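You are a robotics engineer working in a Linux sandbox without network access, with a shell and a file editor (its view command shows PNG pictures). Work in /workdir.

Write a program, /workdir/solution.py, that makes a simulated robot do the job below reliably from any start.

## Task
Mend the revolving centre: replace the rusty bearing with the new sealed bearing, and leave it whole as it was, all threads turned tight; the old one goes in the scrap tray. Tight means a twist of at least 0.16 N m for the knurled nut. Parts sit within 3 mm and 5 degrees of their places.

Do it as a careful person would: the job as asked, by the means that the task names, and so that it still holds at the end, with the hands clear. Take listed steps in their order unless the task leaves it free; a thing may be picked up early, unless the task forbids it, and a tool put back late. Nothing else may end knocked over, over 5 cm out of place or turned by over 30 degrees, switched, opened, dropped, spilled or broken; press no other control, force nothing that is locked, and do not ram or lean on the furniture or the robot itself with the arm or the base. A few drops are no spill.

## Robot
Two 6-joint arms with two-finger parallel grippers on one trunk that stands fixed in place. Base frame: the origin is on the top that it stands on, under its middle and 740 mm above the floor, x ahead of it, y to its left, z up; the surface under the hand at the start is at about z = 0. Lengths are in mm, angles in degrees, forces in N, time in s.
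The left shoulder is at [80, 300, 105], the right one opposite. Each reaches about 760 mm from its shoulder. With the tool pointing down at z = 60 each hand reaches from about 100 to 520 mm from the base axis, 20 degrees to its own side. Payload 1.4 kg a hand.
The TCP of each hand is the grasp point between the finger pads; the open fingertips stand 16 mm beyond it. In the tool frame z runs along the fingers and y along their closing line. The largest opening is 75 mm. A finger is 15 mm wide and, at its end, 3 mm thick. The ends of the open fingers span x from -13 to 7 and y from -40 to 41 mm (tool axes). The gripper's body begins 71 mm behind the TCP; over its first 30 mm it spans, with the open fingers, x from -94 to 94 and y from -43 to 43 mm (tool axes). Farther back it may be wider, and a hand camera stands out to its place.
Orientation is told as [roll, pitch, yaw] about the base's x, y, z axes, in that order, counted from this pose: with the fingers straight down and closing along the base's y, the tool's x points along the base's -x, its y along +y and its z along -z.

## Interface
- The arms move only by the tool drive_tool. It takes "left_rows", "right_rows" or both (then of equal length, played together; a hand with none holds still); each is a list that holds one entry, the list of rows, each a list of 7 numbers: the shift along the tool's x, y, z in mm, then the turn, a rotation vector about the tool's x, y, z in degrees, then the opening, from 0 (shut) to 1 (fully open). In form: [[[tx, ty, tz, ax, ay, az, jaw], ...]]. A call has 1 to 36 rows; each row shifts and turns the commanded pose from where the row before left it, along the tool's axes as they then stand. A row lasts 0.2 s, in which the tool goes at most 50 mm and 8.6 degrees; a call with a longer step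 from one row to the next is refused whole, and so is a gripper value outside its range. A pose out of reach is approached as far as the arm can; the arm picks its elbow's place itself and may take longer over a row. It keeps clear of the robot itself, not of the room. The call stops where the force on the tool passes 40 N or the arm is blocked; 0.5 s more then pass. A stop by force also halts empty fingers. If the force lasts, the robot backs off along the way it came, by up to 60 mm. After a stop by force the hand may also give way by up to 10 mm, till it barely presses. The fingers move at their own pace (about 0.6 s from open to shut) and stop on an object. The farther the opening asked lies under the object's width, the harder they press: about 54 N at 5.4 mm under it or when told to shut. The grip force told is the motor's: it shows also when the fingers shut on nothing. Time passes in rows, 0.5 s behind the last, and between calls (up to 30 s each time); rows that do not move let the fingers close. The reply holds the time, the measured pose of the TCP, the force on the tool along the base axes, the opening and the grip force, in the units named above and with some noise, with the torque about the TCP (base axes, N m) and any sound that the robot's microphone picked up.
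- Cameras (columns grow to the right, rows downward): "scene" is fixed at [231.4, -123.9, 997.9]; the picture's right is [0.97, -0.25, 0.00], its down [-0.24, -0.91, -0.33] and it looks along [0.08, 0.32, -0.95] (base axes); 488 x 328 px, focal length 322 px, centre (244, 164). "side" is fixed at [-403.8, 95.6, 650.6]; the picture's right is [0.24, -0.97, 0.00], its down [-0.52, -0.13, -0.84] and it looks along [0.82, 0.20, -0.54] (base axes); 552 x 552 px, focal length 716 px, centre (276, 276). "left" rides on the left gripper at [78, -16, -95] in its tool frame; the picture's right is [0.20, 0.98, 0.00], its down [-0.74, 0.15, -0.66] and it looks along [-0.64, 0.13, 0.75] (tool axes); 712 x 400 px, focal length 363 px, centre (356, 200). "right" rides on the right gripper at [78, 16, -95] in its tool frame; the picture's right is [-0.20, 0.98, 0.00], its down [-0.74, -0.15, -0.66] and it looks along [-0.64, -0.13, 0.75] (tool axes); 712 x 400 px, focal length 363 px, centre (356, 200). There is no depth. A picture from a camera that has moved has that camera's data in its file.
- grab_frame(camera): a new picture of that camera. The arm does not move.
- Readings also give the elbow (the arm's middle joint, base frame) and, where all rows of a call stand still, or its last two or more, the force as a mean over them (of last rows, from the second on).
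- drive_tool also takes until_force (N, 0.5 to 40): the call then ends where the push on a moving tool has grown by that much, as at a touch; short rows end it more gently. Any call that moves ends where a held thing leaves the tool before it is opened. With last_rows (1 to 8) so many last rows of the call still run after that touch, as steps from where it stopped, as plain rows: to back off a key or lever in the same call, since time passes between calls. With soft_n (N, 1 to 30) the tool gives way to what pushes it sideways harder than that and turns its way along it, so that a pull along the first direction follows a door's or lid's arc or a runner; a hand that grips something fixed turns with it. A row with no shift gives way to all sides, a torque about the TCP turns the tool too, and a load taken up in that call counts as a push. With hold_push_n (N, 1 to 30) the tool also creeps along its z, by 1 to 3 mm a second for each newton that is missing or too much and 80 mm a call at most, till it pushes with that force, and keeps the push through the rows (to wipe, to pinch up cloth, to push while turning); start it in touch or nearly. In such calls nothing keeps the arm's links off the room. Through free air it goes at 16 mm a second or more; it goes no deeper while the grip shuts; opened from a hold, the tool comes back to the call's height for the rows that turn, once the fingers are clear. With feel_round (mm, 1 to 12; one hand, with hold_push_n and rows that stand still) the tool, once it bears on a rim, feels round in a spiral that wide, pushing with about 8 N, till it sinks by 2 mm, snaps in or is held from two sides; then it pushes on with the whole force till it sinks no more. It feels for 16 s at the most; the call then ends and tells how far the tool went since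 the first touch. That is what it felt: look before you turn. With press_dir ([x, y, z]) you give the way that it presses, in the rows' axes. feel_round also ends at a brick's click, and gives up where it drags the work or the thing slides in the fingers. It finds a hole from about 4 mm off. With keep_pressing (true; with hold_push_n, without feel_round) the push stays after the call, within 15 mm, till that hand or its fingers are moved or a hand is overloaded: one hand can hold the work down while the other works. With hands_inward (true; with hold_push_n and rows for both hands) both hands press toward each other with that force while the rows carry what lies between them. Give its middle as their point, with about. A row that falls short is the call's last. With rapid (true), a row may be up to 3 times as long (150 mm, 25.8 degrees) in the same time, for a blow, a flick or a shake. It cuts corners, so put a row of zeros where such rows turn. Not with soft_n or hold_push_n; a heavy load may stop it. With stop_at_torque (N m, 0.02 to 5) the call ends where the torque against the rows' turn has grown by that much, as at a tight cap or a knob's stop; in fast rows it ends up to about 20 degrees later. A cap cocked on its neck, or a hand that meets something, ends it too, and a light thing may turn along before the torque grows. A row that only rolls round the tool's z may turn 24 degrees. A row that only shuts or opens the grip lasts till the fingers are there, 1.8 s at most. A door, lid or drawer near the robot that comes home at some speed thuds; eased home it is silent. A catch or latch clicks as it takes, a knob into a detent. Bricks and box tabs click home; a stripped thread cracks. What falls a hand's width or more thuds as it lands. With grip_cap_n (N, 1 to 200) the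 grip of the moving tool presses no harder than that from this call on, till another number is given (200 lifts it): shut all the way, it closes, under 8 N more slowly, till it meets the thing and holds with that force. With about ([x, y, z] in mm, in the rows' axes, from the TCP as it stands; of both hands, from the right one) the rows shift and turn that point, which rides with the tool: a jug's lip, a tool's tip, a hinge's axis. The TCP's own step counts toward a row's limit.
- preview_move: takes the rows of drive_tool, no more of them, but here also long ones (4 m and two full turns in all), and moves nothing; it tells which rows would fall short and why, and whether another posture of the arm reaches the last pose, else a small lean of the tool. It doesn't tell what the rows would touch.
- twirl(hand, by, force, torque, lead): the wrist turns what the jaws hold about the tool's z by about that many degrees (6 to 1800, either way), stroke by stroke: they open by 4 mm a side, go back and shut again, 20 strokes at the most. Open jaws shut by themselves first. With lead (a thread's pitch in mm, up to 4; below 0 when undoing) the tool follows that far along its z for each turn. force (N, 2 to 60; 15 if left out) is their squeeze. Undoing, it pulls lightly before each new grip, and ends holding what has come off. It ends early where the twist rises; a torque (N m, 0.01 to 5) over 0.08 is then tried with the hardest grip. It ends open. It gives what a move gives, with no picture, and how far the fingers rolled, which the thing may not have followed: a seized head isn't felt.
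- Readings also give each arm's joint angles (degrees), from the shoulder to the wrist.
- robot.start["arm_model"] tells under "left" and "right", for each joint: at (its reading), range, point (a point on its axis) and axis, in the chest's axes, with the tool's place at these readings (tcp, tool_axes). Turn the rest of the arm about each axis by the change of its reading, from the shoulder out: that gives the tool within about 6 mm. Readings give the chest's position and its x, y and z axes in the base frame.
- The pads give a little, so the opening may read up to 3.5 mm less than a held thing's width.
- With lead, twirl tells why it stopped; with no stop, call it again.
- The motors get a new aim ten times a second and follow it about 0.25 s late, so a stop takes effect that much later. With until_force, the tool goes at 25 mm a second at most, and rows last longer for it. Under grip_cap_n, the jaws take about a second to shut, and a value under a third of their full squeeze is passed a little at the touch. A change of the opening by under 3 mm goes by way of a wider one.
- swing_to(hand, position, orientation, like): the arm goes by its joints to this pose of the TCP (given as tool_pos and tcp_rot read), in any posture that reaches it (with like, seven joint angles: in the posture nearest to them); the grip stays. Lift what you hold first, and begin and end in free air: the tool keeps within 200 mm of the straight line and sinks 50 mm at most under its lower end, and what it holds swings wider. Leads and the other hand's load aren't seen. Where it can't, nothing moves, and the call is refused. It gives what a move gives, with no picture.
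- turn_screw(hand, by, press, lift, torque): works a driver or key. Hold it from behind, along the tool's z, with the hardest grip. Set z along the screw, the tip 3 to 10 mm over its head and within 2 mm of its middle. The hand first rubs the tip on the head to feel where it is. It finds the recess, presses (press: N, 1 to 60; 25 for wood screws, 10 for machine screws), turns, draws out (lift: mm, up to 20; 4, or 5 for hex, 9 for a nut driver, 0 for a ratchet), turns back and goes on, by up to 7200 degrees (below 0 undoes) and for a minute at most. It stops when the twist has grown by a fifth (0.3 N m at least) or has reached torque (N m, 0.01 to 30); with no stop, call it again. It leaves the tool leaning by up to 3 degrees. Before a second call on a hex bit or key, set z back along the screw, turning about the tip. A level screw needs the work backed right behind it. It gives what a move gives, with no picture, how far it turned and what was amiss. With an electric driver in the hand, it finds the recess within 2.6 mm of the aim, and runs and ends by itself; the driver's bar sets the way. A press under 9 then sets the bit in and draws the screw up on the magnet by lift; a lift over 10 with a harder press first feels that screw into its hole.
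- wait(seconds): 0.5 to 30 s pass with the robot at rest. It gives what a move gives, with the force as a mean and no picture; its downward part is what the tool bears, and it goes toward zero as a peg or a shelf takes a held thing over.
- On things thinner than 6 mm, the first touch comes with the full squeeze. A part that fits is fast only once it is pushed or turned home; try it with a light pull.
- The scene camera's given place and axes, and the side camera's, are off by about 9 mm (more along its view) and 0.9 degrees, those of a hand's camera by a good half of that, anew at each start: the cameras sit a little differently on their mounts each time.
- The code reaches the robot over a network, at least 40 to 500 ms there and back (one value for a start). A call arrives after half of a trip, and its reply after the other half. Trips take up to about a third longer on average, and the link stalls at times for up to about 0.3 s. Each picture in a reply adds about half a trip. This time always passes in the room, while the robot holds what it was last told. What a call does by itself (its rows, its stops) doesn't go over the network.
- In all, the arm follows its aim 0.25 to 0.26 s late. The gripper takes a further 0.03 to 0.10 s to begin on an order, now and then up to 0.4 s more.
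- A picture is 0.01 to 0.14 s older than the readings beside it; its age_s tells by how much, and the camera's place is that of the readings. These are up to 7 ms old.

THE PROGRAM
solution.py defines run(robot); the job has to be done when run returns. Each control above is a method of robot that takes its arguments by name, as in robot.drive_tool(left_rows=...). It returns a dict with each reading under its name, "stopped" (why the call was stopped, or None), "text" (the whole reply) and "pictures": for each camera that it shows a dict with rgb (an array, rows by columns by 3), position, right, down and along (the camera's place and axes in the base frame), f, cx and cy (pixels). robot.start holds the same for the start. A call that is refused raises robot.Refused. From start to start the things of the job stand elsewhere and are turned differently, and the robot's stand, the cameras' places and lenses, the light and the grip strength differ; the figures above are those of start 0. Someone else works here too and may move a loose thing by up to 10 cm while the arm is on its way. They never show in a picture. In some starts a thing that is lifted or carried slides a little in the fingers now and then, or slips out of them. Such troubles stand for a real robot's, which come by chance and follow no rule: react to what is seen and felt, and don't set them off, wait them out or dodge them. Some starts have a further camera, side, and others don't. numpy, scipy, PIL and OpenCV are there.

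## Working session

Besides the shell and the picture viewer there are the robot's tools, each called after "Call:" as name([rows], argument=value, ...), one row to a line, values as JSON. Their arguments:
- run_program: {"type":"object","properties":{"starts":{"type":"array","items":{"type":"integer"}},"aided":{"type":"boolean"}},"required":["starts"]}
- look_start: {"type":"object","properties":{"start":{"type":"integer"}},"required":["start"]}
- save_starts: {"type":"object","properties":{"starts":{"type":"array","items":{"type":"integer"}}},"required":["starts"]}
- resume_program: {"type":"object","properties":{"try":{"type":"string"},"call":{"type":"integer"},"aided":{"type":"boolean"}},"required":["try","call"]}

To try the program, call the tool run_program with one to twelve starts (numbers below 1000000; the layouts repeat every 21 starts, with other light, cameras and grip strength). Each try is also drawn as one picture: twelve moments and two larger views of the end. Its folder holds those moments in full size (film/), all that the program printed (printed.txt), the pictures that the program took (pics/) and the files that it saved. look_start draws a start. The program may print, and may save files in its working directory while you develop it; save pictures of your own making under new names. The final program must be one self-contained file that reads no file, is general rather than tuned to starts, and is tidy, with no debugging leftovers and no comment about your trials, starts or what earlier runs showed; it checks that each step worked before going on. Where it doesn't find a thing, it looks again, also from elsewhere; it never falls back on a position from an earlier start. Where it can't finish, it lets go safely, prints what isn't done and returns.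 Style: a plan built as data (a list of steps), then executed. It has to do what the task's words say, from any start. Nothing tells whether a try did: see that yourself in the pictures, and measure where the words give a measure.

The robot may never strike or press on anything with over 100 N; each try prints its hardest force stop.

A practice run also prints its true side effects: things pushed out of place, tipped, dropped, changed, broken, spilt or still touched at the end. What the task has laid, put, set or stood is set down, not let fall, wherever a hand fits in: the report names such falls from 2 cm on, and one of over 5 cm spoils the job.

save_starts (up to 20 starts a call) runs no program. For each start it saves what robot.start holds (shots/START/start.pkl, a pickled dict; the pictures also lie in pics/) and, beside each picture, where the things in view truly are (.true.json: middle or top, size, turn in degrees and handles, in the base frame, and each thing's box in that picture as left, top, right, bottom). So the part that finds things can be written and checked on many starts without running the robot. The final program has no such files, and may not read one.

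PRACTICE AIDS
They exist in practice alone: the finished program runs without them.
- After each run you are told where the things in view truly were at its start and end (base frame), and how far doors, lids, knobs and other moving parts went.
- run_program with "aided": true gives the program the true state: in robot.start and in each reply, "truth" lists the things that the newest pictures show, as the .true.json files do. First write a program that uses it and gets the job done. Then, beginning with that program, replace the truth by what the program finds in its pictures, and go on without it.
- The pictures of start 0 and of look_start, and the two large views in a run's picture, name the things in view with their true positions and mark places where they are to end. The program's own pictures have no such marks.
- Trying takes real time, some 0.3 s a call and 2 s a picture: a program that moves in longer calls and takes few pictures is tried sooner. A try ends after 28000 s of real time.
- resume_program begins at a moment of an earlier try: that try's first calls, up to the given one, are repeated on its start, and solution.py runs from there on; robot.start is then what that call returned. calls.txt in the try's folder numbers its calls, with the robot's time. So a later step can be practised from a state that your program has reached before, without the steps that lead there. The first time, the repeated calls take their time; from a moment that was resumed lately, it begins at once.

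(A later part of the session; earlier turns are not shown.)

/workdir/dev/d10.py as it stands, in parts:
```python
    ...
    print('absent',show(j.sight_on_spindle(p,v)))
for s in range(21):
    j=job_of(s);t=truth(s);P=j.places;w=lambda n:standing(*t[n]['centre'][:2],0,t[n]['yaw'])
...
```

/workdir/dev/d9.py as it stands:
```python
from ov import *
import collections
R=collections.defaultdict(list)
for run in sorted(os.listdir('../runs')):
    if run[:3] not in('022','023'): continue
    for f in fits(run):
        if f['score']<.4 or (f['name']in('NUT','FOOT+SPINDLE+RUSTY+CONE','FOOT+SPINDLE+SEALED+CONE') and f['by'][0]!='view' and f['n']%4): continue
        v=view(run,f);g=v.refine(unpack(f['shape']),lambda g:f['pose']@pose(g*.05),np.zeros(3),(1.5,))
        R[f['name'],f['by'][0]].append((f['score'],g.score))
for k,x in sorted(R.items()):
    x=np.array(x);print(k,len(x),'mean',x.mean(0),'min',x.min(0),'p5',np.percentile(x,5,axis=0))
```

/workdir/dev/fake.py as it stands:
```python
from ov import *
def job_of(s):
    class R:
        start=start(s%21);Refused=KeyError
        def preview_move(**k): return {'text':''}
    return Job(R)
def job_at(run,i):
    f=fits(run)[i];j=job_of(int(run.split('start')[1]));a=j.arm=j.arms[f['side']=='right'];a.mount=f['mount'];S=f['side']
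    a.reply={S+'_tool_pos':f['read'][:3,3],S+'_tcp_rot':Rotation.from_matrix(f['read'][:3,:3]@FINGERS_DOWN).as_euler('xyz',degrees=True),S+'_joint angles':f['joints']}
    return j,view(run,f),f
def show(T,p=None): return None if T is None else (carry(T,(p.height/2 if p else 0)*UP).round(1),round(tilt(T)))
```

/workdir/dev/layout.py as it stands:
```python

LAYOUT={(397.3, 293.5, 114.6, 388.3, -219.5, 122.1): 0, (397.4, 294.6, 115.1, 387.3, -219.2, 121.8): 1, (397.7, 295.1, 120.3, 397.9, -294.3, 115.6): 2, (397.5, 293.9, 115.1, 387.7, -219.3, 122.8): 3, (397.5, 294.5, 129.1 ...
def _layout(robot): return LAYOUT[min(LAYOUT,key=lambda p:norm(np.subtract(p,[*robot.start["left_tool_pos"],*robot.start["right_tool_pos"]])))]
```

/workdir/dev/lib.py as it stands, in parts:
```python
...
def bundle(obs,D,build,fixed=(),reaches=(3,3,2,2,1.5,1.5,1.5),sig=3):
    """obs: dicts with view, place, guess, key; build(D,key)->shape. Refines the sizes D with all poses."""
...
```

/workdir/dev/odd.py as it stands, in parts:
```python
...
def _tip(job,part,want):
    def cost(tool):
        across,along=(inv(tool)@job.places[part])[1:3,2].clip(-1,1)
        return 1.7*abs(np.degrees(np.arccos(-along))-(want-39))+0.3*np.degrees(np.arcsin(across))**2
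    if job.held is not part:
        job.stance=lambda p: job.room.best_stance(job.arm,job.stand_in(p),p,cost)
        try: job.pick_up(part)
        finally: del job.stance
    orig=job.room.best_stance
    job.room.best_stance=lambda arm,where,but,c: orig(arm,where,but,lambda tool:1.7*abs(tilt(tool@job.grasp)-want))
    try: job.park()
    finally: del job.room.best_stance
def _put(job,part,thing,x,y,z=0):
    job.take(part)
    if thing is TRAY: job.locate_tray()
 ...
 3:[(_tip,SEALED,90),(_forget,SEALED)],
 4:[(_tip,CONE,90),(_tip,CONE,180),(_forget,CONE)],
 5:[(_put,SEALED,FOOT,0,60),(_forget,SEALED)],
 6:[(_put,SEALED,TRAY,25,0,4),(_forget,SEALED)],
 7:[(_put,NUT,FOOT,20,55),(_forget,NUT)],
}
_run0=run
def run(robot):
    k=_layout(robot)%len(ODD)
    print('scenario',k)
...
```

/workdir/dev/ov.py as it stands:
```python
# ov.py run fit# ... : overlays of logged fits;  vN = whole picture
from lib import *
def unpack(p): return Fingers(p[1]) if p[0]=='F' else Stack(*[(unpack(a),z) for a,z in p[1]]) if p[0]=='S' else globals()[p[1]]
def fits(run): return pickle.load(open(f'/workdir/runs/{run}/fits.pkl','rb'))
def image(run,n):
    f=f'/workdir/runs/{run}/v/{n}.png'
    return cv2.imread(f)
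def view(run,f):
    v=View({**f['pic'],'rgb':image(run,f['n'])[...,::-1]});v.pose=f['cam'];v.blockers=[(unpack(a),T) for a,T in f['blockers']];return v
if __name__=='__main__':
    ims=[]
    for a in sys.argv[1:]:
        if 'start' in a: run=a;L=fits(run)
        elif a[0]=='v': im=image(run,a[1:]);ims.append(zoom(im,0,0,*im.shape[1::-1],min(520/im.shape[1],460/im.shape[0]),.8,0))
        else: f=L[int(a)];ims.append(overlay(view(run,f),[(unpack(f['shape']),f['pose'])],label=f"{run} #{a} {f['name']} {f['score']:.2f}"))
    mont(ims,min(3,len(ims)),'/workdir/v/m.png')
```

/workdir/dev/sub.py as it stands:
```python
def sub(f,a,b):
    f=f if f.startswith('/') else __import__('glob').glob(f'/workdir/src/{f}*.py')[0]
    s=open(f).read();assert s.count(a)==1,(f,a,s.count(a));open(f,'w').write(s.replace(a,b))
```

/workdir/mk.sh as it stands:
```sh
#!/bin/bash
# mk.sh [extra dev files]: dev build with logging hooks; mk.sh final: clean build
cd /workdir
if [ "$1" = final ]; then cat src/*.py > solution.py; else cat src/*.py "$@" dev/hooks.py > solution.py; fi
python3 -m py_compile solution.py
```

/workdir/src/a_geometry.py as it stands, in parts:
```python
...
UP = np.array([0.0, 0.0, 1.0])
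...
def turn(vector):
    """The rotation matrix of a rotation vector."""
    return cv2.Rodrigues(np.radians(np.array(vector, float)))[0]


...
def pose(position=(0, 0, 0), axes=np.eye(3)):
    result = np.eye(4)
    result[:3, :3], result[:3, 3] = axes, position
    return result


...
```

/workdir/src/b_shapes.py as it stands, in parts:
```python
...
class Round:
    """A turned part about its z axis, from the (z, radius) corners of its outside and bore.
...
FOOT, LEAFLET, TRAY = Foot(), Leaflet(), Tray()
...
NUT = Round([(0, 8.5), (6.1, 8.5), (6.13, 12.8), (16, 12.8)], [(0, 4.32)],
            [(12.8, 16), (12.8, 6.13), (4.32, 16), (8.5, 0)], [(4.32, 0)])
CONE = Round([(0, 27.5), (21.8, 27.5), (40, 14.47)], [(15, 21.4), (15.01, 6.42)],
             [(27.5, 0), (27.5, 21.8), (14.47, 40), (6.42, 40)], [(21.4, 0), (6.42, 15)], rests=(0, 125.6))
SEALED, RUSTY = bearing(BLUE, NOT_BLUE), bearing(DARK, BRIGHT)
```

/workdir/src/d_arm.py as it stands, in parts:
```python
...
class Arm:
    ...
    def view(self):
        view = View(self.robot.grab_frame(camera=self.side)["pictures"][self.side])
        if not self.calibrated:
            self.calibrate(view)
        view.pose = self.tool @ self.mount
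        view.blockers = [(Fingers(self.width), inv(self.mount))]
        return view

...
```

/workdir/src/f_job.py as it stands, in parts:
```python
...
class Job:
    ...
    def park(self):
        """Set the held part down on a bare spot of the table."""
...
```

View /workdir/v/m.png

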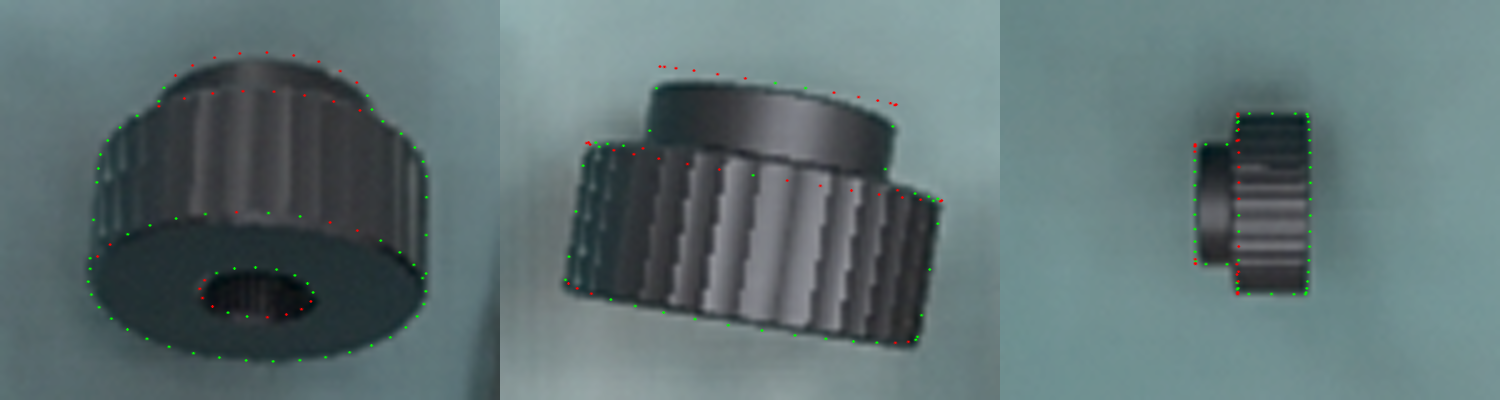

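```bash
cd /workdir/dev && cat > d12.py <<'E'
from fake import *
def ob(run,f): return dict(view=view(run,f),place=lambda g,T=f['pose']:T@pose(g[:3]*3+8*UP,turn(g[3:]*10))@pose(-8*UP),guess=np.zeros(6))
side=[ob(r,fits(r)[i]) for r,i in [('024_start0',64),('024_start1',64),('024_start1',67)]]
top=[ob(r,f) for r in('024_start0','024_start1','024_start7','023_start33') for f in [f for f in fits(r) if f['name']=='NUT' and f['score']>.6][:-1][::5]]
build=lambda D,k:Round([(D['z0'],D['rc']),(D['zk']-.03,D['rc']),(D['zk'],D['r']),(16,D['r'])],[(0,D['b'])],[(D['r'],16),(D['r'],D['zk']),(D['b'],16),(D['rc'],D['z0'])],[(D['b'],D['z0'])])
for obs in(side,top,side*3+top):
    D=dict(z0=0,rc=8.5,zk=6.13,r=12.8,b=4.32);bundle(obs,D,build,fixed=('r',),reaches=(5,5,4,4,3,3,2,2,1.5,1.5,1.5));print([round(o['fit'].score,2) for o in obs[:3]],np.mean([o['fit'].score for o in obs[-len(top):]]))
E
python3 d12.py
```

```text
score 0.706 0.671 z0=0.30(0.12) rc=8.52(0.14) zk=5.47(0.11) b=4.00(0.14)
[np.float64(0.67), np.float64(0.72), np.float64(0.72)] 0.7059491323760456
score 0.71 0.569 z0=2.09(0.21) rc=10.53(0.13) zk=6.09(0.07) b=4.25(0.02)
[np.float64(0.67), np.float64(0.69), np.float64(0.7)] 0.7099847328454179
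score 0.705 0.624 z0=0.34(0.06) rc=8.52(0.07) zk=5.65(0.05) b=4.24(0.02)
[np.float64(0.69), np.float64(0.66), np.float64(0.7)] 0.7161040747952355
```

```bash
cd /workdir/dev && python3 - <<'E'
from sub import sub
sub('b_','''NUT = Round([(0, 8.5), (6.1, 8.5), (6.13, 12.8), (16, 12.8)], [(0, 4.32)],
            [(12.8, 16), (12.8, 6.13), (4.32, 16), (8.5, 0)], [(4.32, 0)])''','''NUT = Round([(0, 8.5), (5.69, 8.5), (5.7, 12.8), (16, 12.8)], [(0, 4.25)],
            [(12.8, 16), (12.8, 5.7), (4.25, 16), (8.5, 0.3)], [(4.25, 0)])''')
E
sed -i 's/^for s in range(21)/for s in range(21*(len(sys.argv)>1))/' d10.py; python3 d10.py; python3 d9.py | grep NUT
```

```text
024_start0 64 (array([197.6,  12.8,  11.7]), 48) 0.6598311218335343 1.5
024_start1 64 (array([303.1, 328.3,  13. ]), 91) 0.6811447811447812 1.4
024_start1 67 (array([298. , 323.4,  13.2]), 93) 0.7207763778761492 1.3
024_start2 67 None False 2.0
024_start2 68 None False 2.1
024_start4 68 (array([339. , 187.4,  20.4]), 178) 0.725864879550806 2.2
024_start7 95 (array([313.6, 232.6,   8.2]), 2) 0.8451977401129944 1.4
(array([267. , 301.3,  75.9]), 15) 0.7836538461538461
(array([267. , 301.4,  75.6]), 15) 0.7884615384615384
absent None
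absent None
absent None
absent None
('CONE+NUT', 'sight') 15 mean [0.81 0.81] min [0.7  0.71] p5 [0.74 0.75]
('FOOT+CONE+NUT', 'sight') 15 mean [0.83 0.83] min [0.76 0.75] p5 [0.78 0.78]
('NUT', 'see') 120 mean [0.71 0.69] min [0.56 0.53] p5 [0.63 0.61]
('NUT', 'sight') 30 mean [0.74 0.74] min [0.64 0.58] p5 [0.66 0.66]
('NUT', 'view') 86 mean [0.68 0.68] min [0.57 0.55] p5 [0.61 0.59]
```

```bash
cd /workdir/dev && python3 - <<'E'
from sub import sub
f='/workdir/dev/odd.py'
sub(f,"    try: job.park()\n","    try: job.park()\n    except Setback:\n        if job.held: raise\n")
sub(f," 4:[(_tip,CONE,90),(_tip,CONE,180),(_forget,CONE)],"," 4:[(_tip,CONE,78),(_forget,CONE)],")
sub(f,"FOOT,0,60","FOOT,0,65")
sub(f," 7:[(_put,NUT,FOOT,20,55),(_forget,NUT)],"," 7:[(_put,NUT,FOOT,20,55),(_forget,NUT)],\n 8:[(_tip,NUT,90),(_forget,NUT)],\n 9:[(_tip,SEALED,90),(_forget,SEALED)],\n 10:[(_put,SEALED,FOOT,68,42),(_forget,SEALED)],\n 11:[(_put,CONE,FOOT,0,72),(_forget,CONE)],")
E
cd ..; ./mk.sh dev/layout.py dev/odd.py
```

```text
(no output)
```

Call:
run_program(starts=[21,22,23,24,25,26,27,28,29,30,31,32], aided=true)

```text
start 21: the program ran to its end; ended at 1092 s after 419 calls; force stops 0; side effects: none; picture: runs/025_start21/film.png
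truly, at the start (base frame, mm): sealed bearing middle [240.0, 224.0, 8.0], turned 142.0 degrees; cone head middle [293.0, 131.0, 79.0], turned -135.0 degrees; knurled nut middle [293.0, 131.0, 108.0], turned -135.0 degrees; scrap top [401.0, 318.0, 4.0], turned -132.0 degrees; scrap tray middle [401.0, 318.0, 15.0], turned -132.0 degrees; leaflet middle [518.0, 10.0, 133.0], turned -147.0 degrees
truly, at the end (base frame, mm): sealed bearing middle [293.0, 131.0, 66.0], turned 29.0 degrees; cone head middle [293.0, 131.0, 79.0], turned 125.0 degrees; knurled nut middle [293.0, 131.0, 114.0], turned -165.0 degrees; rusty bearing middle [408.0, 319.0, 12.0], turned -94.0 degrees; scrap top [401.0, 318.0, 4.0], turned -132.0 degrees; scrap tray middle [401.0, 318.0, 15.0], turned -132.0 degrees

start 22: the program ran to its end; ended at 934 s after 371 calls; force stops 0; side effects: none; picture: runs/025_start22/film.png
truly, at the start (base frame, mm): sealed bearing middle [229.0, 244.0, 8.0], turned 72.0 degrees; cone head middle [364.0, 202.0, 79.0], turned -135.0 degrees; knurled nut middle [364.0, 202.0, 108.0], turned -135.0 degrees; scrap top [460.0, 441.0, 4.0], turned -143.0 degrees; scrap tray middle [460.0, 441.0, 15.0], turned -143.0 degrees; leaflet middle [609.0, 56.0, 133.0], turned -148.0 degrees
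truly, at the end (base frame, mm): sealed bearing middle [364.0, 202.0, 66.0], turned 61.0 degrees; cone head middle [364.0, 202.0, 79.0], turned -136.0 degrees; knurled nut middle [364.0, 202.0, 114.0], turned -149.0 degrees; rusty bearing middle [463.0, 447.0, 12.0], turned -97.0 degrees; scrap top [460.0, 441.0, 4.0], turned -143.0 degrees; scrap tray middle [460.0, 441.0, 15.0], turned -143.0 degrees

start 23: the program ran to its end; ended at 2161 s after 886 calls; force stops 0; side effects: none; picture: runs/025_start23/film.png
truly, at the start (base frame, mm): sealed bearing middle [345.0, 157.0, 8.0], turned 10.0 degrees; cone head middle [265.0, 250.0, 79.0], turned -90.0 degrees; knurled nut middle [265.0, 250.0, 108.0], turned -90.0 degrees; scrap top [332.0, 455.0, 4.0], turned -96.0 degrees; leaflet middle [566.0, 237.0, 133.0], turned -98.0 degrees; scrap tray middle [332.0, 455.0, 15.0], turned -96.0 degrees
truly, at the end (base frame, mm): sealed bearing middle [265.0, 250.0, 66.0], turned 12.0 degrees; cone head middle [265.0, 250.0, 79.0], turned 24.0 degrees; knurled nut middle [265.0, 250.0, 114.0], turned -126.0 degrees; rusty bearing middle [341.0, 459.0, 12.0], turned -47.0 degrees; scrap top [332.0, 455.0, 4.0], turned -96.0 degrees; scrap tray middle [332.0, 455.0, 15.0], turned -96.0 degrees

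start 24: the program ran to its end; ended at 620 s after 365 calls; force stops 0; side effects: none; picture: runs/025_start24/film.png
truly, at the start (base frame, mm): sealed bearing middle [123.0, -179.0, 8.0], turned 45.0 degrees; cone head middle [265.0, 50.0, 79.0], turned -90.0 degrees; knurled nut middle [265.0, 50.0, 108.0], turned -90.0 degrees; scrap top [261.0, 283.0, 4.0], turned -59.0 degrees; scrap tray middle [261.0, 283.0, 15.0], turned -59.0 degrees; leaflet middle [515.0, -34.0, 133.0], turned -100.0 degrees
truly, at the end (base frame, mm): sealed bearing middle [123.0, -179.0, 8.0], turned 45.0 degrees; cone head middle [363.0, 148.0, 20.0], turned -56.0 degrees; knurled nut middle [168.0, -51.0, 8.0], turned -43.0 degrees; rusty bearing middle [266.0, 286.0, 12.0], turned -44.0 degrees; scrap top [261.0, 283.0, 4.0], turned -59.0 degrees; scrap tray middle [261.0, 283.0, 15.0], turned -59.0 degrees; leaflet middle [515.0, -34.0, 133.0], turned -100.0 degrees

start 25: the program ran to its end; ended at 1473 s after 457 calls; force stops 0; side effects: none; picture: runs/025_start25/film.png
truly, at the start (base frame, mm): sealed bearing middle [215.0, 98.0, 8.0], turned 103.0 degrees; cone head middle [265.0, 250.0, 79.0], turned -90.0 degrees; knurled nut middle [265.0, 250.0, 108.0], turned -90.0 degrees; scrap top [188.0, 511.0, 4.0], turned -115.0 degrees; leaflet middle [521.0, 117.0, 133.0], turned -84.0 degrees; scrap tray middle [188.0, 511.0, 15.0], turned -115.0 degrees
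truly, at the end (base frame, mm): sealed bearing middle [265.0, 250.0, 66.0], turned 140.0 degrees; cone head middle [341.0, 135.0, 23.0], turned 21.0 degrees; knurled nut middle [344.0, 379.0, 8.0], turned 73.0 degrees; rusty bearing middle [186.0, 514.0, 12.0], turned -21.0 degrees; scrap top [187.0, 511.0, 4.0], turned -115.0 degrees; scrap tray middle [187.0, 511.0, 15.0], turned -115.0 degrees

start 26: the program ran to its end; ended at 1032 s after 418 calls; force stops 0; side effects: none; picture: runs/025_start26/film.png
truly, at the start (base frame, mm): sealed bearing middle [256.0, 93.0, 8.0], turned 35.0 degrees; cone head middle [265.0, 200.0, 79.0], turned -90.0 degrees; knurled nut middle [265.0, 200.0, 108.0], turned -90.0 degrees; scrap top [292.0, 488.0, 4.0], turned -102.0 degrees; scrap tray middle [292.0, 488.0, 15.0], turned -102.0 degrees; leaflet middle [528.0, 126.0, 133.0], turned -72.0 degrees
truly, at the end (base frame, mm): sealed bearing middle [265.0, 200.0, 66.0], turned 177.0 degrees; cone head middle [265.0, 200.0, 79.0], turned -164.0 degrees; knurled nut middle [265.0, 200.0, 114.0], turned -122.0 degrees; rusty bearing middle [296.0, 488.0, 12.0], turned -23.0 degrees; scrap top [292.0, 488.0, 4.0], turned -102.0 degrees; scrap tray middle [292.0, 488.0, 15.0], turned -102.0 degrees

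start 27: the program ran to its end; ended at 1320 s after 517 calls; force stops 0; side effects: none; picture: runs/025_start27/film.png
truly, at the start (base frame, mm): sealed bearing middle [286.0, 70.0, 8.0], turned -163.0 degrees; cone head middle [265.0, 300.0, 79.0], turned -90.0 degrees; knurled nut middle [265.0, 300.0, 108.0], turned -90.0 degrees; scrap top [276.0, 518.0, 4.0], turned -91.0 degrees; leaflet middle [560.0, 281.0, 133.0], turned -76.0 degrees; scrap tray middle [276.0, 518.0, 15.0], turned -91.0 degrees
truly, at the end (base frame, mm): sealed bearing middle [277.0, 497.0, 21.0], turned -30.0 degrees; cone head middle [198.0, 166.0, 20.0], turned -135.0 degrees; knurled nut middle [361.0, 196.0, 8.0], turned -55.0 degrees; rusty bearing middle [271.0, 533.0, 12.0], turned -46.0 degrees; scrap top [276.0, 518.0, 4.0], turned -91.0 degrees; scrap tray middle [276.0, 518.0, 15.0], turned -91.0 degrees

start 28: the program ran to its end; ended at 988 s after 445 calls; force stops 0; side effects: none; picture: runs/025_start28/film.png
truly, at the start (base frame, mm): sealed bearing middle [244.0, 167.0, 8.0], turned 41.0 degrees; cone head middle [364.0, 202.0, 79.0], turned -135.0 degrees; knurled nut middle [364.0, 202.0, 108.0], turned -135.0 degrees; scrap top [506.0, 325.0, 4.0], turned -122.0 degrees; scrap tray middle [506.0, 325.0, 15.0], turned -122.0 degrees; leaflet middle [622.0, 69.0, 133.0], turned -145.0 degrees
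truly, at the end (base frame, mm): sealed bearing middle [364.0, 201.0, 66.0], turned 128.0 degrees; cone head middle [364.0, 201.0, 79.0], turned 167.0 degrees; knurled nut middle [364.0, 202.0, 114.0], turned 143.0 degrees; rusty bearing middle [512.0, 325.0, 12.0], turned -114.0 degrees; scrap top [506.0, 325.0, 4.0], turned -122.0 degrees

start 29: the program ran to its end; ended at 1097 s after 458 calls; force stops 0; side effects: none; picture: runs/025_start29/film.png
truly, at the start (base frame, mm): sealed bearing middle [87.0, 52.0, 8.0], turned -157.0 degrees; cone head middle [265.0, 250.0, 79.0], turned -90.0 degrees; knurled nut middle [265.0, 250.0, 108.0], turned -90.0 degrees; scrap top [151.0, 469.0, 4.0], turned -78.0 degrees; leaflet middle [553.0, 243.0, 133.0], turned -87.0 degrees; scrap tray middle [151.0, 469.0, 15.0], turned -78.0 degrees
truly, at the end (base frame, mm): sealed bearing middle [265.0, 250.0, 66.0], turned -69.0 degrees; cone head middle [265.0, 250.0, 79.0], turned -89.0 degrees; knurled nut middle [265.0, 250.0, 114.0], turned -180.0 degrees; rusty bearing middle [157.0, 473.0, 12.0], turned -13.0 degrees; scrap top [151.0, 469.0, 4.0], turned -78.0 degrees; scrap tray middle [151.0, 469.0, 15.0], turned -78.0 degrees

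start 30: the program ran to its end; ended at 1093 s after 444 calls; force stops 0; side effects: none; picture: runs/025_start30/film.png
truly, at the start (base frame, mm): sealed bearing middle [124.0, 56.0, 8.0], turned 125.0 degrees; cone head middle [215.0, 300.0, 79.0], turned -90.0 degrees; knurled nut middle [215.0, 300.0, 108.0], turned -90.0 degrees; scrap top [201.0, 588.0, 4.0], turned -80.0 degrees; leaflet middle [449.0, 311.0, 133.0], turned -92.0 degrees; scrap tray middle [201.0, 588.0, 15.0], turned -80.0 degrees
truly, at the end (base frame, mm): sealed bearing middle [215.0, 300.0, 66.0], turned 114.0 degrees; cone head middle [215.0, 300.0, 79.0], turned -89.0 degrees; knurled nut middle [215.0, 300.0, 114.0], turned -120.0 degrees; rusty bearing middle [205.0, 594.0, 12.0], turned -27.0 degrees; scrap top [201.0, 588.0, 4.0], turned -80.0 degrees; scrap tray middle [201.0, 588.0, 15.0], turned -80.0 degrees; leaflet middle [449.0, 311.0, 133.0], turned -92.0 degrees; red tape gun middle [189.0, -906.0, 29.0], turned 10.0 degrees

start 31: the program ran to its end; ended at 952 s after 397 calls; force stops 0; side effects: none; picture: runs/025_start31/film.png
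truly, at the start (base frame, mm): sealed bearing middle [333.0, 234.0, 8.0], turned 91.0 degrees; cone head middle [265.0, 300.0, 79.0], turned -90.0 degrees; knurled nut middle [265.0, 300.0, 108.0], turned -90.0 degrees; leaflet middle [533.0, 311.0, 133.0], turned -87.0 degrees; scrap tray middle [293.0, 503.0, 15.0], turned -124.0 degrees
truly, at the end (base frame, mm): sealed bearing middle [265.0, 300.0, 66.0], turned 117.0 degrees; cone head middle [265.0, 300.0, 79.0], turned -92.0 degrees; knurled nut middle [265.0, 300.0, 114.0], turned -125.0 degrees; rusty bearing middle [290.0, 508.0, 12.0], turned -49.0 degrees; scrap top [288.0, 508.0, 4.0], turned -124.0 degrees; scrap tray middle [288.0, 508.0, 15.0], turned -124.0 degrees; red tape gun middle [239.0, -906.0, 29.0], turned 10.0 degrees

start 32: the program ran to its end; ended at 1144 s after 593 calls; force stops 3, the hardest at 46 N; side effects: none; picture: runs/025_start32/film.png
truly, at the start (base frame, mm): sealed bearing middle [170.0, 200.0, 8.0], turned 52.0 degrees; cone head middle [265.0, 250.0, 79.0], turned -90.0 degrees; knurled nut middle [265.0, 250.0, 108.0], turned -90.0 degrees; scrap top [152.0, 483.0, 4.0], turned -94.0 degrees; leaflet middle [566.0, 256.0, 133.0], turned -84.0 degrees; scrap tray middle [152.0, 483.0, 15.0], turned -94.0 degrees
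truly, at the end (base frame, mm): sealed bearing middle [265.0, 250.0, 66.0], turned 152.0 degrees; cone head middle [186.0, 256.0, 20.0], turned -47.0 degrees; knurled nut middle [386.0, 244.0, 8.0], turned -95.0 degrees; rusty bearing middle [157.0, 483.0, 12.0], turned -11.0 degrees; scrap top [152.0, 483.0, 4.0], turned -94.0 degrees; scrap tray middle [152.0, 483.0, 15.0], turned -94.0 degrees
```

```bash
cd /workdir; for d in runs/025_*; do echo "== $(basename $d) done $(grep -c '^Done' $d/printed.txt) $(grep '^cpu' $d/printed.txt)"; grep -nE "^(Setback|Not|Trace|Looking)" $d/printed.txt | cut -c1-130 | uniq -c -f2 | head -9; done
```

```text
== 025_start21 done 10 cpu 143 views 86
      1 401:Setback in 'put the cone head back': the part isn't where it was.
      1 407:Looking further: the part isn't where it was.
      1 489:Setback in 'put the nut on its thread': the part isn't where it was.
      1 495:Looking further: the part isn't where it was.
== 025_start22 done 11 cpu 162 views 80
      1 509:Looking further: the part isn't where it was.
== 025_start23 done 10 cpu 580 views 176
      1 298:Setback in 'dev _tip': stopped in row 11 (left hand): the held thing left the tool; the commanded pose is now the measured one
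      2 306:Looking further: the part isn't where it was.
      1 332:Setback in 'dev _tip': stopped in row 10 (left hand): the held thing left the tool; the commanded pose is now the measured one
      1 444:Looking further: the part isn't where it was.
      1 525:Setback in 'put the cone head back': the part isn't where it was.
      1 531:Looking further: the part isn't where it was.
      1 752:Setback in 'put the cone head back': the part doesn't come to sit squarely in the fingers.
      1 874:Setback in 'put the cone head back': stopped in row 10 (left hand): the held thing left the tool; the commanded pose is now th
      1 918:Setback in 'put the cone head back': the part isn't where it was.
== 025_start24 done 4 cpu 167 views 39
      1 294:Setback in 'dev _tip': the arm falls short.
      2 297:Looking further: the arm falls short.
      1 301:Setback in 'dev _tip': the arm falls short.
      1 303:Looking further: the arm falls short.
      1 305:Setback in 'dev _tip': the arm falls short.
      1 307:Looking further: the arm falls short.
      1 309:Setback in 'dev _tip': the arm falls short.
      1 311:Looking further: the arm falls short.
      1 313:Setback in 'dev _tip': the arm falls short.
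== 025_start25 done 8 cpu 754 views 94
      1 297:Setback in 'dev _tip': the part isn't where it was.
      2 303:Looking further: the part isn't where it was.
      1 467:Setback in 'put the cone head back': the part isn't where it was.
      1 473:Looking further: the part isn't where it was.
      1 515:Setback in 'put the cone head back': the part isn't where it was.
      9 522:Looking further: the part isn't where it was.
      4 585:Setback in 'put the cone head back': there is no room for the hand.
      1 618:Not done: put the cone head back; put the nut on its thread; take the hand away.
== 025_start26 done 10 cpu 277 views 84
      1 323:Looking further: the part isn't where it was.
      1 328:Looking further: the arm falls short.
      1 449:Setback in 'put the cone head back': the part isn't where it was.
      2 455:Looking further: the part isn't where it was.
== 025_start27 done 5 cpu 606 views 97
      1 322:Setback in 'dev _put': the part isn't where it was.
     12 329:Looking further: the part isn't where it was.
      1 440:Setback in 'dev _put': the hand doesn't get there.
      1 448:Looking further: the hand doesn't come up.
      8 455:Looking further: the part isn't where it was.
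      1 556:Looking further: the hand doesn't come up.
      1 561:Looking further: the part isn't where it was.
      1 567:Looking further: the hand doesn't come up.
      1 578:Looking further: the part isn't where it was.
== 025_start28 done 10 cpu 196 views 86
      3 453:Setback in 'put the nut on its thread': the part isn't where it was.
      1 476:Looking further: the part isn't where it was.
      1 495:Setback in 'put the nut on its thread': the fingers missed the part.
== 025_start29 done 10 cpu 202 views 95
      1 386:Setback in 'fit the sealed bearing': stopped in row 11 (left hand): the held thing left the tool; the commanded pose is now th
      1 527:Looking further: the part isn't where it was.
      1 546:Setback in 'put the nut on its thread': the part lies across the fingers.
== 025_start30 done 10 cpu 219 views 91
      1 326:Looking further: the part isn't where it was.
== 025_start31 done 10 cpu 176 views 75
      1 324:Looking further: the part isn't where it was.
      1 337:Setback in 'fit the sealed bearing': the part isn't where it was.
      1 343:Looking further: the part isn't where it was.
== 025_start32 done 8 cpu 434 views 73
      1 318:Setback in 'dev _forget': the arm falls short.
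      1 382:Looking further: the part isn't where it was.
      1 398:Setback in 'put the cone head back': the arm falls short.
      1 413:Setback in 'put the cone head back': stopped in row 4 (left hand): the force on the tool passed its limit at 40 N (the reading
      1 428:Setback in 'put the cone head back': the arm falls short.
      1 450:Setback in 'put the cone head back': stopped in row 3 (left hand): the force on the tool passed its limit at 46 N (the reading
      1 471:Setback in 'put the cone head back': stopped in row 3 (left hand): the force on the tool passed its limit at 43 N (the reading
      1 486:Setback in 'put the cone head back': the arm falls short.
      1 490:Not done: put the cone head back; put the nut on its thread; take the hand away.
```

```bash
cd /workdir; cat > dev/l.sh <<'E'
#!/bin/bash
# l.sh RUN from to : compact log lines
sed -n "$2,$3p" /workdir/runs/$1/printed.txt | sed -E 's/ +/ /g; s/\[ /[/g; s/ Tz [-0-9.]+//; s/ t[0-9]+//; s/hand out of reach, approached as far as the arm can//; s/ lean .*//' | cut -c1-${4:-190}
E
chmod +x dev/l.sh; dev/l.sh 025_start21 390 401; echo; dev/l.sh 025_start21 480 489; echo; dev/l.sh 025_start24 288 300; echo; dev/l.sh 025_start26 324 329; echo;  dev/l.sh 025_start26 441 449
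```

```text
 best_stance (18.19 0)
 c277 l rise<look_at 7 [289.1 127.2 146.7] [-4.5 -0.8 -37. ] F [-1.2 1. -2.3] w 61.6 0.0 
 c278 l travel<look_at 18 [202.8 347.7 153.6] [-3.5 -1.6 18.1] F [3.4 -0.4 1.8] w 74.7 0.0 
 fit#77 v53 sight CONE 0.87 g [-0.3 0.3 -1. -0. -0. -0. ] 
 sight [239.9 359.3 0. ]@-0 grasp at [202.8 347.6 136.3]
 best_stance (18.24 0)
 c281 l travel<pick_up 5 [237.4 359. 153. ] [-3.6 -0.4 17.8] F [-2.1 -1.1 -1.9] w 74.7 0.0 
 c282 l settle<close_on 21 [238.7 360.5 71.5] [-3.5 -0.9 17.9] F [-0.8 0.2 -1.4] w 74.7 0.0 
 TRUE cone head [323.0, 388.0, 20.0] 0 -80.0
 fit#78 v54 sight CONE 0.05 g [-0.1 0.2 -0.3 1.7 1.9 -0. ] 
 sight None grasp at [238.5 360.3 53.7]
Setback in 'put the cone head back': the part isn't where it was.

 fit#96 v66 sight_on_spindle NUT 0.52 g [0. 0.2 -0.7 1.7 0.2] 
 best_stance (-36.96 -13)
 c343 l travel<pick_up 5 [287. 127.9 160.1] [-4.7 -0.1 -37.6] F [-3.6 1.7 -2.1] w 74.9 0.1 
 fit#97 v67 sight NUT 0.52 g [0. 0. 0.2 0.2 -0.5 -0.5 -0. 0. ] 
 sight [293.7 121.3 89.4]@47/27 grasp at [286.5 128. 143.1]
 c345 l settle<close_on 17 [290.3 122.6 135. ] [-4.7 5.4 -38.3] F [-1.4 -0.4 -0.1] w 74.9 0.0 
 c346 l settle<close_on 16 [290.8 124.3 123.6] [-4.4 7. -37.5] F [-0.4 -0.8 0.4] w 74.9 0.0 
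 fit#98 v68 sight NUT 0.50 g [-0. -0. -0.5 -0.6 0.6 -0. 0.1 -0.1] 
 sight None grasp at [288.5 125.9 107.7]
Setback in 'put the nut on its thread': the part isn't where it was.

 best_stance (69.24 -39)
 c195 r travel<pick_up 5 [116.1 -198.2 148. ] [-2.6 -2. 68.2] F [1. -0.6 -0.7] w 74.9 0.2 
 c196 r settle<close_on 20 [126. -188. 75.3] [1.1 36.4 69.8] F [0.6 0.9 0. ] w 74.9 0.0 
 fit#60 v39 sight SEALED 0.91 g [0.5 -0.1 -0.8 -0.1 -0.2 -0. ] 
 sight [123.7 -193. 0. ]@-40 grasp at [122.5 -197.7 53.9]
 c198 r settle<close_on 17 [125.7 -188.8 50.1] [1.6 42.3 70.5] F [0.7 0.6 0.7] w 74.9 0.1 {'right ': "row 3 (row 3: the arm would meet the robot's body; short by 4.0 mm and 2.0 degrees)"}
Setback in 'dev _tip': the arm falls short.
 best_stance None
 c349 r rise<travel 9 [124.8 -190.1 49.9] [1.6 42. 70.8] F [2.3 2.9 -1.5] w 74.9 0.1 {'right ': "row 1 (row 1: the arm would meet the robot's body; short by 8.0 mm and 4.0 degrees)"}
Looking further: the arm falls short.
 c350 r rise<travel 9 [124.8 -190.2 49.9] [1.6 42. 70.8] F [1.6 2.1 -0.2] w 74.9 0.0 {'right ': "row 1 (row 1: the arm would meet the robot's body; short by 11.0 mm and 5.0 degrees)"}
Looking further: the arm falls short.
 c351 r rise<travel 9 [124.7 -190.2 49.9] [1.6 42. 70.8] F [0.9 2.6 -0.1] w 74.9 0.0 {'right ': "row 1 (row 1: the arm would meet the robot's body; short by 11.0 mm and 5.0 degrees)"}

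 c220 l travel<withdraw 24 [102.3 485.6 167.3] [2.4 -0.6 81.3] F [-0.1 -3.5 -1.8] w 75.0 0.0 
 candidates v45 SEALED ((0.79 [206.7 200.3 0. ]@-44) (0.19 [268.9 337.4 0. ]@15) (0.15 [393.1 279.7 0. ]@1))
 best_stance (-4.18 26)
 c223 l travel<look_at 23 [124.7 426.2 167.6] [2.1 -1.8 70.1] F [0.6 2.1 2.1] w 75.0 0.1 {'left ': 'row 6 (row 6: joint 4 at its end (1 is at the shoulder); short by 12.0 mm and 5.0 degrees)
Looking further: the arm falls short.
 candidates v46 SEALED ((0.72 [217.7 211. 0. ]@6) (0.18 [271.9 342.1 0. ]@-19) (0.17 [691.9 601.9 -0. ]@-18))

 fit#87 v63 sight CONE 0.91 g [-0.3 -0.4 0.1 -0.1 -0. 0. ] 
 sight [255.7 342.9 0. ]@-0 grasp at [217.5 334.2 138.1]
 best_stance (12.35 0)
 c327 l travel<pick_up 5 [249.6 340. 153.5] [1. -0.9 11.9] F [-2.5 0.4 -1.8] w 74.6 0.1 
 c328 l settle<close_on 21 [253.4 341.6 72.9] [1. -1.3 12.1] F [-0.6 -0.1 0.3] w 74.6 0.2 
 TRUE cone head [191.0, 387.0, 20.0] 0 -81.0
 fit#88 v64 sight CONE 0.01 g [-0. -0. 0. -0.2 -0. 0. ] 
 sight None grasp at [253.3 341.6 55.1]
Setback in 'put the cone head back': the part isn't where it was.
```

```bash
cd /workdir; dev/l.sh 025_start28 442 453; echo; dev/l.sh 025_start28 484 497; echo; dev/l.sh 025_start31 326 337; echo; dev/l.sh 025_start32 313 318; dev/l.sh 025_start32 386 413
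```

```text
 fit#87 v59 sight_on_spindle CONE 0.80 g [-0.2 -0.3 -0. 0. 0. ] 
Done: put the cone head back.
 c329 l rise<look_at 7 [359.6 200.9 157.3] [-0.4 -1.5 -18.7] F [0.8 1. -1.4] w 75.0 0.0 
 c330 l travel<look_at 5 [346.7 204.7 160.8] [-0.5 -0.9 -18.7] F [4.2 -1. 2.6] w 75.0 0.0 
 fit#88 v60 sight FOOT+SPINDLE+SEALED+CONE 0.86 g [0.2 0.6 -0. -0.2 0.3 0. ] 
 sight [363.3 201.7 0. ]@44 grasp at [347.3 204.4 142.4]
 fit#89 v60 sight_on_spindle NUT 0.46 g [-0.5 0.7 -0.6 1.7 1.4] 
 best_stance (-7.99 -13)
 c334 l travel<pick_up 5 [356.1 202.9 165.8] [-1.9 -2.6 -9.2] F [2.9 -1.1 2.5] w 75.0 0.1 
 fit#90 v61 sight NUT 0.44 g [-0. 0. -0.2 0. 0.1 -0. -0. -0. ] 
 sight None grasp at [357.2 202.1 147.5]
Setback in 'put the nut on its thread': the part isn't where it was.

 c358 l travel<pick_up 9 [301. 229.5 162.4] [0.9 -23.9 -26.5] F [1. -1.6 1.9] w 75.0 0.0 
 c359 l settle<close_on 21 [308.6 225.8 82.8] [0.4 -25.8 -26.5] F [-1.5 1.2 -1.3] w 75.0 0.1 
 fit#100 v69 sight NUT 0.76 g [-0. 0. 0.1 0.3 -0. 0. -0. -0. ] 
 sight [317.1 224.5 0.1]@-3 grasp at [316.3 222. 68. ]
 c361 l settle<close_on 19 [313.1 227.6 37. ] [0.4 -24.9 -26.5] F [1.9 -0.5 1.1] w 75.0 0.1 
 fit#101 v70 sight NUT 0.78 g [-0.1 0. 0.1 0.1 0.3 0. -0. -0. ] 
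 sight [317.8 225.7 0.1]@-6 grasp at [320.5 223.9 21.8]
 c363 l settle<close_on 17 [313.8 227.9 18.1] [0.4 -25.2 -26.6] F [1.1 -0.7 1.1] w 75.0 0.1 
 fit#102 v71 sight NUT 0.71 g [0. -0. 0.2 -0.2 -0.4 -0. 0. -0. ] 
 sight [317.3 224.9 0.1]@-10 grasp at [321.3 224.2 2.9]
 c365 l shut<close_on 4 [305.5 216.7 18.6] [-4.2 -24.8 -23.1] F [-4.1 -2.3 4.1] w 29.7 12.4 
Setback in 'put the nut on its thread': the fingers missed the part.
 c366 l open<recover 3 [303.3 213.9 19.2] [-5.2 -24.6 -22.6] F [-1. 0.5 -0.1] w 25.9 15.2 
 c367 l open<recover 3 [303.6 215. 19.3] [-4.8 -24.6 -22.9] F [-1. 0. -0.6] w 50.2 0.2 

 candidates v45 SEALED ((0.73 [223. 237.7 0. ]@-48) (0.33 [163.8 146.8 0. ]@31) (0.22 [570.3 631.4 0. ]@39))
 best_stance (29.07 26)
 c224 l travel<look_at 22 [182.9 251.9 155.7] [0.9 -3.6 -20.1] F [1.6 1.3 0.8] w 74.6 0.1 
 fit#66 v46 sight SEALED 0.91 g [0.1 -0.4 1.5 0.1 -0.2 0. 0. 0.3] 
 sight [224.1 235.1 0.1]@27 grasp at [183.8 251.4 139.3]
 best_stance (28.38 26)
 c229 l travel<pick_up 13 [215.2 230.3 154.2] [-0.3 -25. 27.4] F [1.4 0.5 1.5] w 74.6 0.1 
 c230 l settle<close_on 21 [219. 231.9 73.5] [-0.2 -26.8 28.5] F [1. -0.4 -0.1] w 74.6 0.0 
 TRUE sealed bearing [140.0, 218.0, 8.0] 0 111.0
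 fit#67 v47 sight SEALED 0.21 g [0. 0. 0.3 0.3 0.1 -0.6 0.3 0. ] 
 sight None grasp at [226.2 235.9 55.7]
Setback in 'fit the sealed bearing': the part isn't where it was.

 TRUE cone head [186.0, 256.0, 20.0] 0 -47.0
 fit#63 v43 sight CONE 0.83 g [0. 0. -0.1 0.1 0. 0. 0. -0.7] 
 sight [186.4 252.3 0.5]@-59 grasp at [193.9 256.2 2.2]
Done: dev _put.
 c217 l rise 12 [186.5 253.6 33.7] [-0.8 -27. 29.2] F [0. -1. -2.] w 74.7 0.0 {'left ': "row 2 (row 2: the arm would meet the robot's body; short by 5.0 mm and 0.0 degrees)"}
Setback in 'dev _forget': the arm falls short.
 c305 l travel<look_at 21 [171.3 257.1 155. ] [-0.3 -5.9 -18.4] F [2.9 1.4 1.7] w 75.1 0.0 
 fit#78 v54 sight CONE 0.85 g [-0.1 -0.1 -1.1 0.1 -0.1 0. -0. -0.3] 
 sight [187.1 253.7 0.2]@-23 grasp at [172.7 256.4 136.9]
 best_stance (19.95 26)
 c323 l travel<pick_up 11 [178.2 249.5 158.3] [-2.1 -25.2 19.1] F [0.8 0.6 2.9] w 75.1 0.0 
 c324 l settle<close_on 21 [181.7 251.1 75.8] [-1.6 -26.3 20.7] F [0.1 0.8 -1.4] w 75.1 0.0 
 fit#79 v55 sight CONE 0.76 g [-0.2 -0. 0.6 -0.1 -0.1 0. 0. -0.1] 
 sight [186.1 253.5 0.4]@-31 grasp at [189.4 253.8 56.6]
 c326 l settle<close_on 18 [183.1 251.8 42.3] [-1.6 -27.1 21.1] F [-0.2 0.1 -0.4] w 75.1 0.0 
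 fit#80 v56 sight CONE 0.82 g [-0. 0. 0.3 0.1 -0.2 0. -0. -0.3] 
 sight [186.7 252.8 0.4]@-59 grasp at [191. 254.7 23.1]
 c328 l settle<close_on 17 [181. 252.3 21.8] [-1.6 -27.2 20.8] F [-0.6 -1.9 4.9] w 75.1 0.0 {'left ': "row 3 (row 3: the arm would meet the robot's body; short by 4.0 mm and 1.0 degrees)"}
Setback in 'put the cone head back': the arm falls short.
 best_stance (9.49 13)
 c354 l rise<look_at 12 [182.4 248.9 149.8] [-2.7 -27.9 20.1] F [0.3 2. -2.2] w 75.1 0.0 
 c355 l travel<look_at 13 [172.7 257.1 153.1] [1. -7.1 -20.1] F [-0.2 1.4 0.6] w 75.1 0.0 
 fit#81 v57 sight CONE 0.88 g [-0.1 -0.1 -0.7 0. 0. -0. -0. -0.2] 
 sight [187. 253.2 0.2]@-74 grasp at [174.6 256.6 134.7]
 best_stance (9.75 13)
 c382 l travel<pick_up 9 [180.6 249.7 156.8] [-0.9 -13.9 8.1] F [0.5 1.3 1.6] w 75.1 0.0 
 c383 l settle<close_on 21 [184.7 251.4 72. ] [-0.4 -14.8 9.5] F [-0.9 -1.1 -0.2] w 75.1 0.0 
 fit#82 v58 sight CONE 0.79 g [-0.1 -0.1 -0.6 0. 0.1 0. 0. -0.1] 
 sight [187.1 253.7 0.3]@-86 grasp at [189.1 252.1 52.6]
 c385 l settle<close_on 18 [184.7 252.8 40.1] [0. -14.1 9.6] F [1.3 0. -0.9] w 75.1 0.1 
 fit#83 v59 sight CONE 0.81 g [-0. -0.1 -0.4 0. 0. -0. 0. -0.3] 
 sight [187.1 253.8 0.3]@-114 grasp at [188.8 253.6 20.5]
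 c387 l settle<close_on 17 [185.2 252.4 28.8] [-0.4 -14.7 9.6] F [-0.3 0.8 1.8] w 75.0 0.1 {'stopped': 'stopped in row 4 (left hand): the force on the tool passed its limit at 40 N (the read
Setback in 'put the cone head back': stopped in row 4 (left hand): the force on the tool passed its limit at 40 N (the readings are from after the stop); the commanded pose is now the measur
```

```bash
cd /workdir; grep -n "sight \[" runs/025_start26/printed.txt | sed -n '33,41p' | cut -c1-140; echo; dev/l.sh 025_start25 300 600 | grep -vE "^ c[0-9]+ . (rise|travel|ease|open|settle)|FOOT|@-8[0-9] |@-9[0-9] |Looking|sight None" | cut -c1-120 | sed -n '48,112p'
```

```text
337:    sight [205.6 199.4   0.2]@22 grasp at [175.8 231.2 134.5] lean [0.5 1.3 2.9]
342:    sight [208.3 198.3   0.1]@22 grasp at [206.1 197.4  53.7] lean [ 0.6  0.9 -0.4]
345:    sight [207.5 197.7  16.6]@-179/178 grasp at [213.3 197.7  24.7] lean [ 0.6  1.  -0.8]
348:    sight [206.9 196.6   0.5]@163 grasp at [211.9 197.4   4.1] lean [ 0.6  1.1 -1.1]
373:    sight [344.4  74.1   0. ]@0 grasp at [348.9  73.2   3.4] lean [ 1.3  1.  -2.2]
378:    sight [341.6  75.8   0. ]@0 grasp at [316.  100.2 136.1] lean [1.1 1.  2.1]
383:    sight [342.8  75.7   0. ]@0 grasp at [342.6  76.3  59.9] lean [1.4 1.  1.8]
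386:    sight [342.6  74.8   0. ]@0 grasp at [343.   76.3  18.3] lean [1.6 1.2 1.6]
389:    sight [342.5  73.9   0. ]@0 grasp at [342.3  74.4   0.2] lean [1.7 1.3 1.3]

 fit#77 v55 view SEALED 0.69 g [0.4 0.8 0.3 -0.1 0.4] held [1.1 0.6 19.7] [-0.1 1.7 -0. ]
 sight [264.5 253.1 0. ]@91 grasp at [265. 252.3 116.8]
 held_offset [-0.4 -0. 115.9]
 TRUE sealed bearing [265.0, 250.0, 66.0] 0 140.0
 fit#79 v56 view SEALED 0.63 g [0.4 0.8 0.2 0.2 0.4] held [1.2 0.5 19.5] [0.2 1.6 0. ]
 sight [264.9 252.3 0. ]@91 grasp at [266.8 251.4 57.2]
 held_offset [0.8 -0.1 57.1]
 sight [264.6 252.8 0. ]@91 grasp at [266.2 250.3 57.6]
 fit#82 v57 sight_on_spindle SEALED 0.64 g [-0.3 -0.5 -0. 0. 0. ] 
Done: fit the sealed bearing.
 sight [264.6 253.8 0. ]@91 grasp at [251.1 253.7 135.1]
 fit#84 v58 sight_on_spindle CONE 0.19 g [-2.4 -2.1 -0. 0.4 0.5] 
 candidates v59 CONE ((0.52 [347.3 207.6 0. ]@75) (0.30 [460.9 -70.3 0. ]@10) (0.30 [283.8 254.4 0. ]@21))
 best_stance (12.17 0)
 fit#85 v60 sight CONE 0.67 g [0.1 0.4 -1.3 0.5 -0.2 -0.5 1.3 -0.4] 
 sight [338.7 206.6 34.8]@-119/122 grasp at [297.8 222.5 135.8]
 best_stance (1.74 0)
 fit#86 v61 sight CONE 0.66 g [0.1 -0.4 3.7 -2.1 0.1 -0.5 0.5 0.1] 
 sight [340.1 205.2 40.5]@-150/178 grasp at [346.1 203.3 79.8]
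 fit#87 v62 sight CONE 0.57 g [0.1 -0.2 2.3 0.1 0.2 0. -0. 0.4] 
 sight [340.2 206. 40.5]@176/178 grasp at [341.5 205.5 42.4]
 fit#88 v63 sight CONE 0.56 g [-0.1 -0.1 1.4 -0.1 0. -0. 0. 0.2] 
 sight [340. 205.5 40.4]@159/178 grasp at [340. 206.6 22.5]
 c315 l shut<close_on 4 [340.2 205.8 37.9] [0.9 3.3 1.8] F [0.2 0.3 0. ] w 54.4 16.4 
 free_spot [345. 135. 0.]@0
 TRUE cone head [309.0, 149.0, 142.0] 175 37.0
 fit#89 v64 view CONE 0.65 g [0.2 0.7 0.1 0.3 -0.4] held [0.6 0.5 1.2] [0. 179.6 0.4]
 bare v64 True
 TRUE cone head [308.0, 149.0, 142.0] 175 37.0
 best_stance (-10.07 39)
 c325 l set_down<park 7 [324.1 141.7 57.6] [2.1 -31.2 -11.8] F [-0.5 1. -2.3] w 54.4 16.7 
 TRUE cone head [331.0, 133.0, 46.0] 149 57.0
 fit#90 v65 view CONE 0.66 g [0.8 0.5 1.4 -0.7 0.6] held [1.3 0.3 4.4] [-0. -175.5 1. ]
 c327 l set_down<park 4 [325. 140.7 36.2] [1.7 -32. -11.6] F [0.4 0.4 -1.7] w 54.4 16.4 
 TRUE cone head [364.0, 118.0, 20.0] 180 53.0
 fit#91 v66 sight CONE 0.32 g [0.1 0.7 -3.5 1.4 -1.6 2. -0.2 -0.2] 
Setback in 'put the cone head back': the part isn't where it was.
 sight [264.7 253.7 0. ]@91 grasp at [249.7 256.7 134.5]
 fit#93 v67 sight_on_spindle CONE 0.26 g [1.6 -0.9 -0.7 -1. -1. ] 
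 candidates v68 CONE ((0.56 [371. 124.2 0. ]@29) (0.31 [283.7 255.5 0. ]@19) (0.29 [461. -70.3 0. ]@9))
 best_stance (-109.48 0)
 fit#94 v69 sight CONE 0.73 g [-0.1 -0.3 0.8 -0.4 -0. -1.6 1.3 0. ] 
 sight [364.9 124.6 40.5]@-79/178 grasp at [330.8 150. 135.4]
 best_stance (30.04 46)
 fit#95 v70 sight CONE 0.61 g [-0.2 0.1 -0.8 0.9 0.5 0. -0. -0. ] 
 sight [370.8 127.7 40.1]@-76/180 grasp at [369.3 127.1 80.1]
 fit#96 v71 sight CONE 0.62 g [-0. 0. -0.5 -0. 0.1 -0. 0. 0.4] 
 sight [370.8 128. 40.1]@-109/179 grasp at [377. 130.7 47.1]
 fit#97 v72 sight CONE 0.60 g [0.1 -0. 0.1 -0.6 -0.6 0. 0. 0.2] 
 sight [369.6 126.9 40.2]@-127/179 grasp at [376.9 132.1 27.4]
 c355 l shut<close_on 4 [363.7 124. 32.8] [4.5 -45. 26.6] F [-0.1 1.4 0.1] w 54.9 16.9 
 free_spot [345. 135. 0.]@0
 TRUE cone head [302.0, 154.0, 140.0] 140 2.0
 fit#98 v73 view CONE 0.55 g [1.1 0.8 2.7 0.4 0.2] held [-3.8 0.6 10.7] [0.2 -132.4 -0.5]
 bare v73 True
 best_stance (-0.07 0)
 c366 l set_down<park 6 [347.6 132.9 86.2] [1.7 2.5 -0.7] F [0. -0.1 -1.8] w 54.8 16.2 
 TRUE cone head [337.0, 126.0, 65.0] 136 31.0
 fit#99 v74 view CONE 0.62 g [1.2 1. 2.5 0.7 0.2] held [-3.5 0.7 10.2] [0.4 -132.4 -0.8]
 c368 l set_down<park 5 [347.7 133. 58.1] [1.6 2.2 -0.7] F [-0.1 0.4 -3.2] w 54.8 15.5 
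 TRUE cone head [341.0, 135.0, 23.0] 126 21.0
 fit#100 v75 sight CONE 0.21 g [-0.1 0.2 -1.3 2.6 1.3 -0.1 0.4 -0.1] 
Setback in 'put the cone head back': the part isn't where it was.
 sight [264.7 253.8 0. ]@91 grasp at [248.2 257.2 136.4]
 fit#102 v76 sight_on_spindle CONE 0.26 g [-2.7 -1.1 -0.8 -0.6 0.9] 
```

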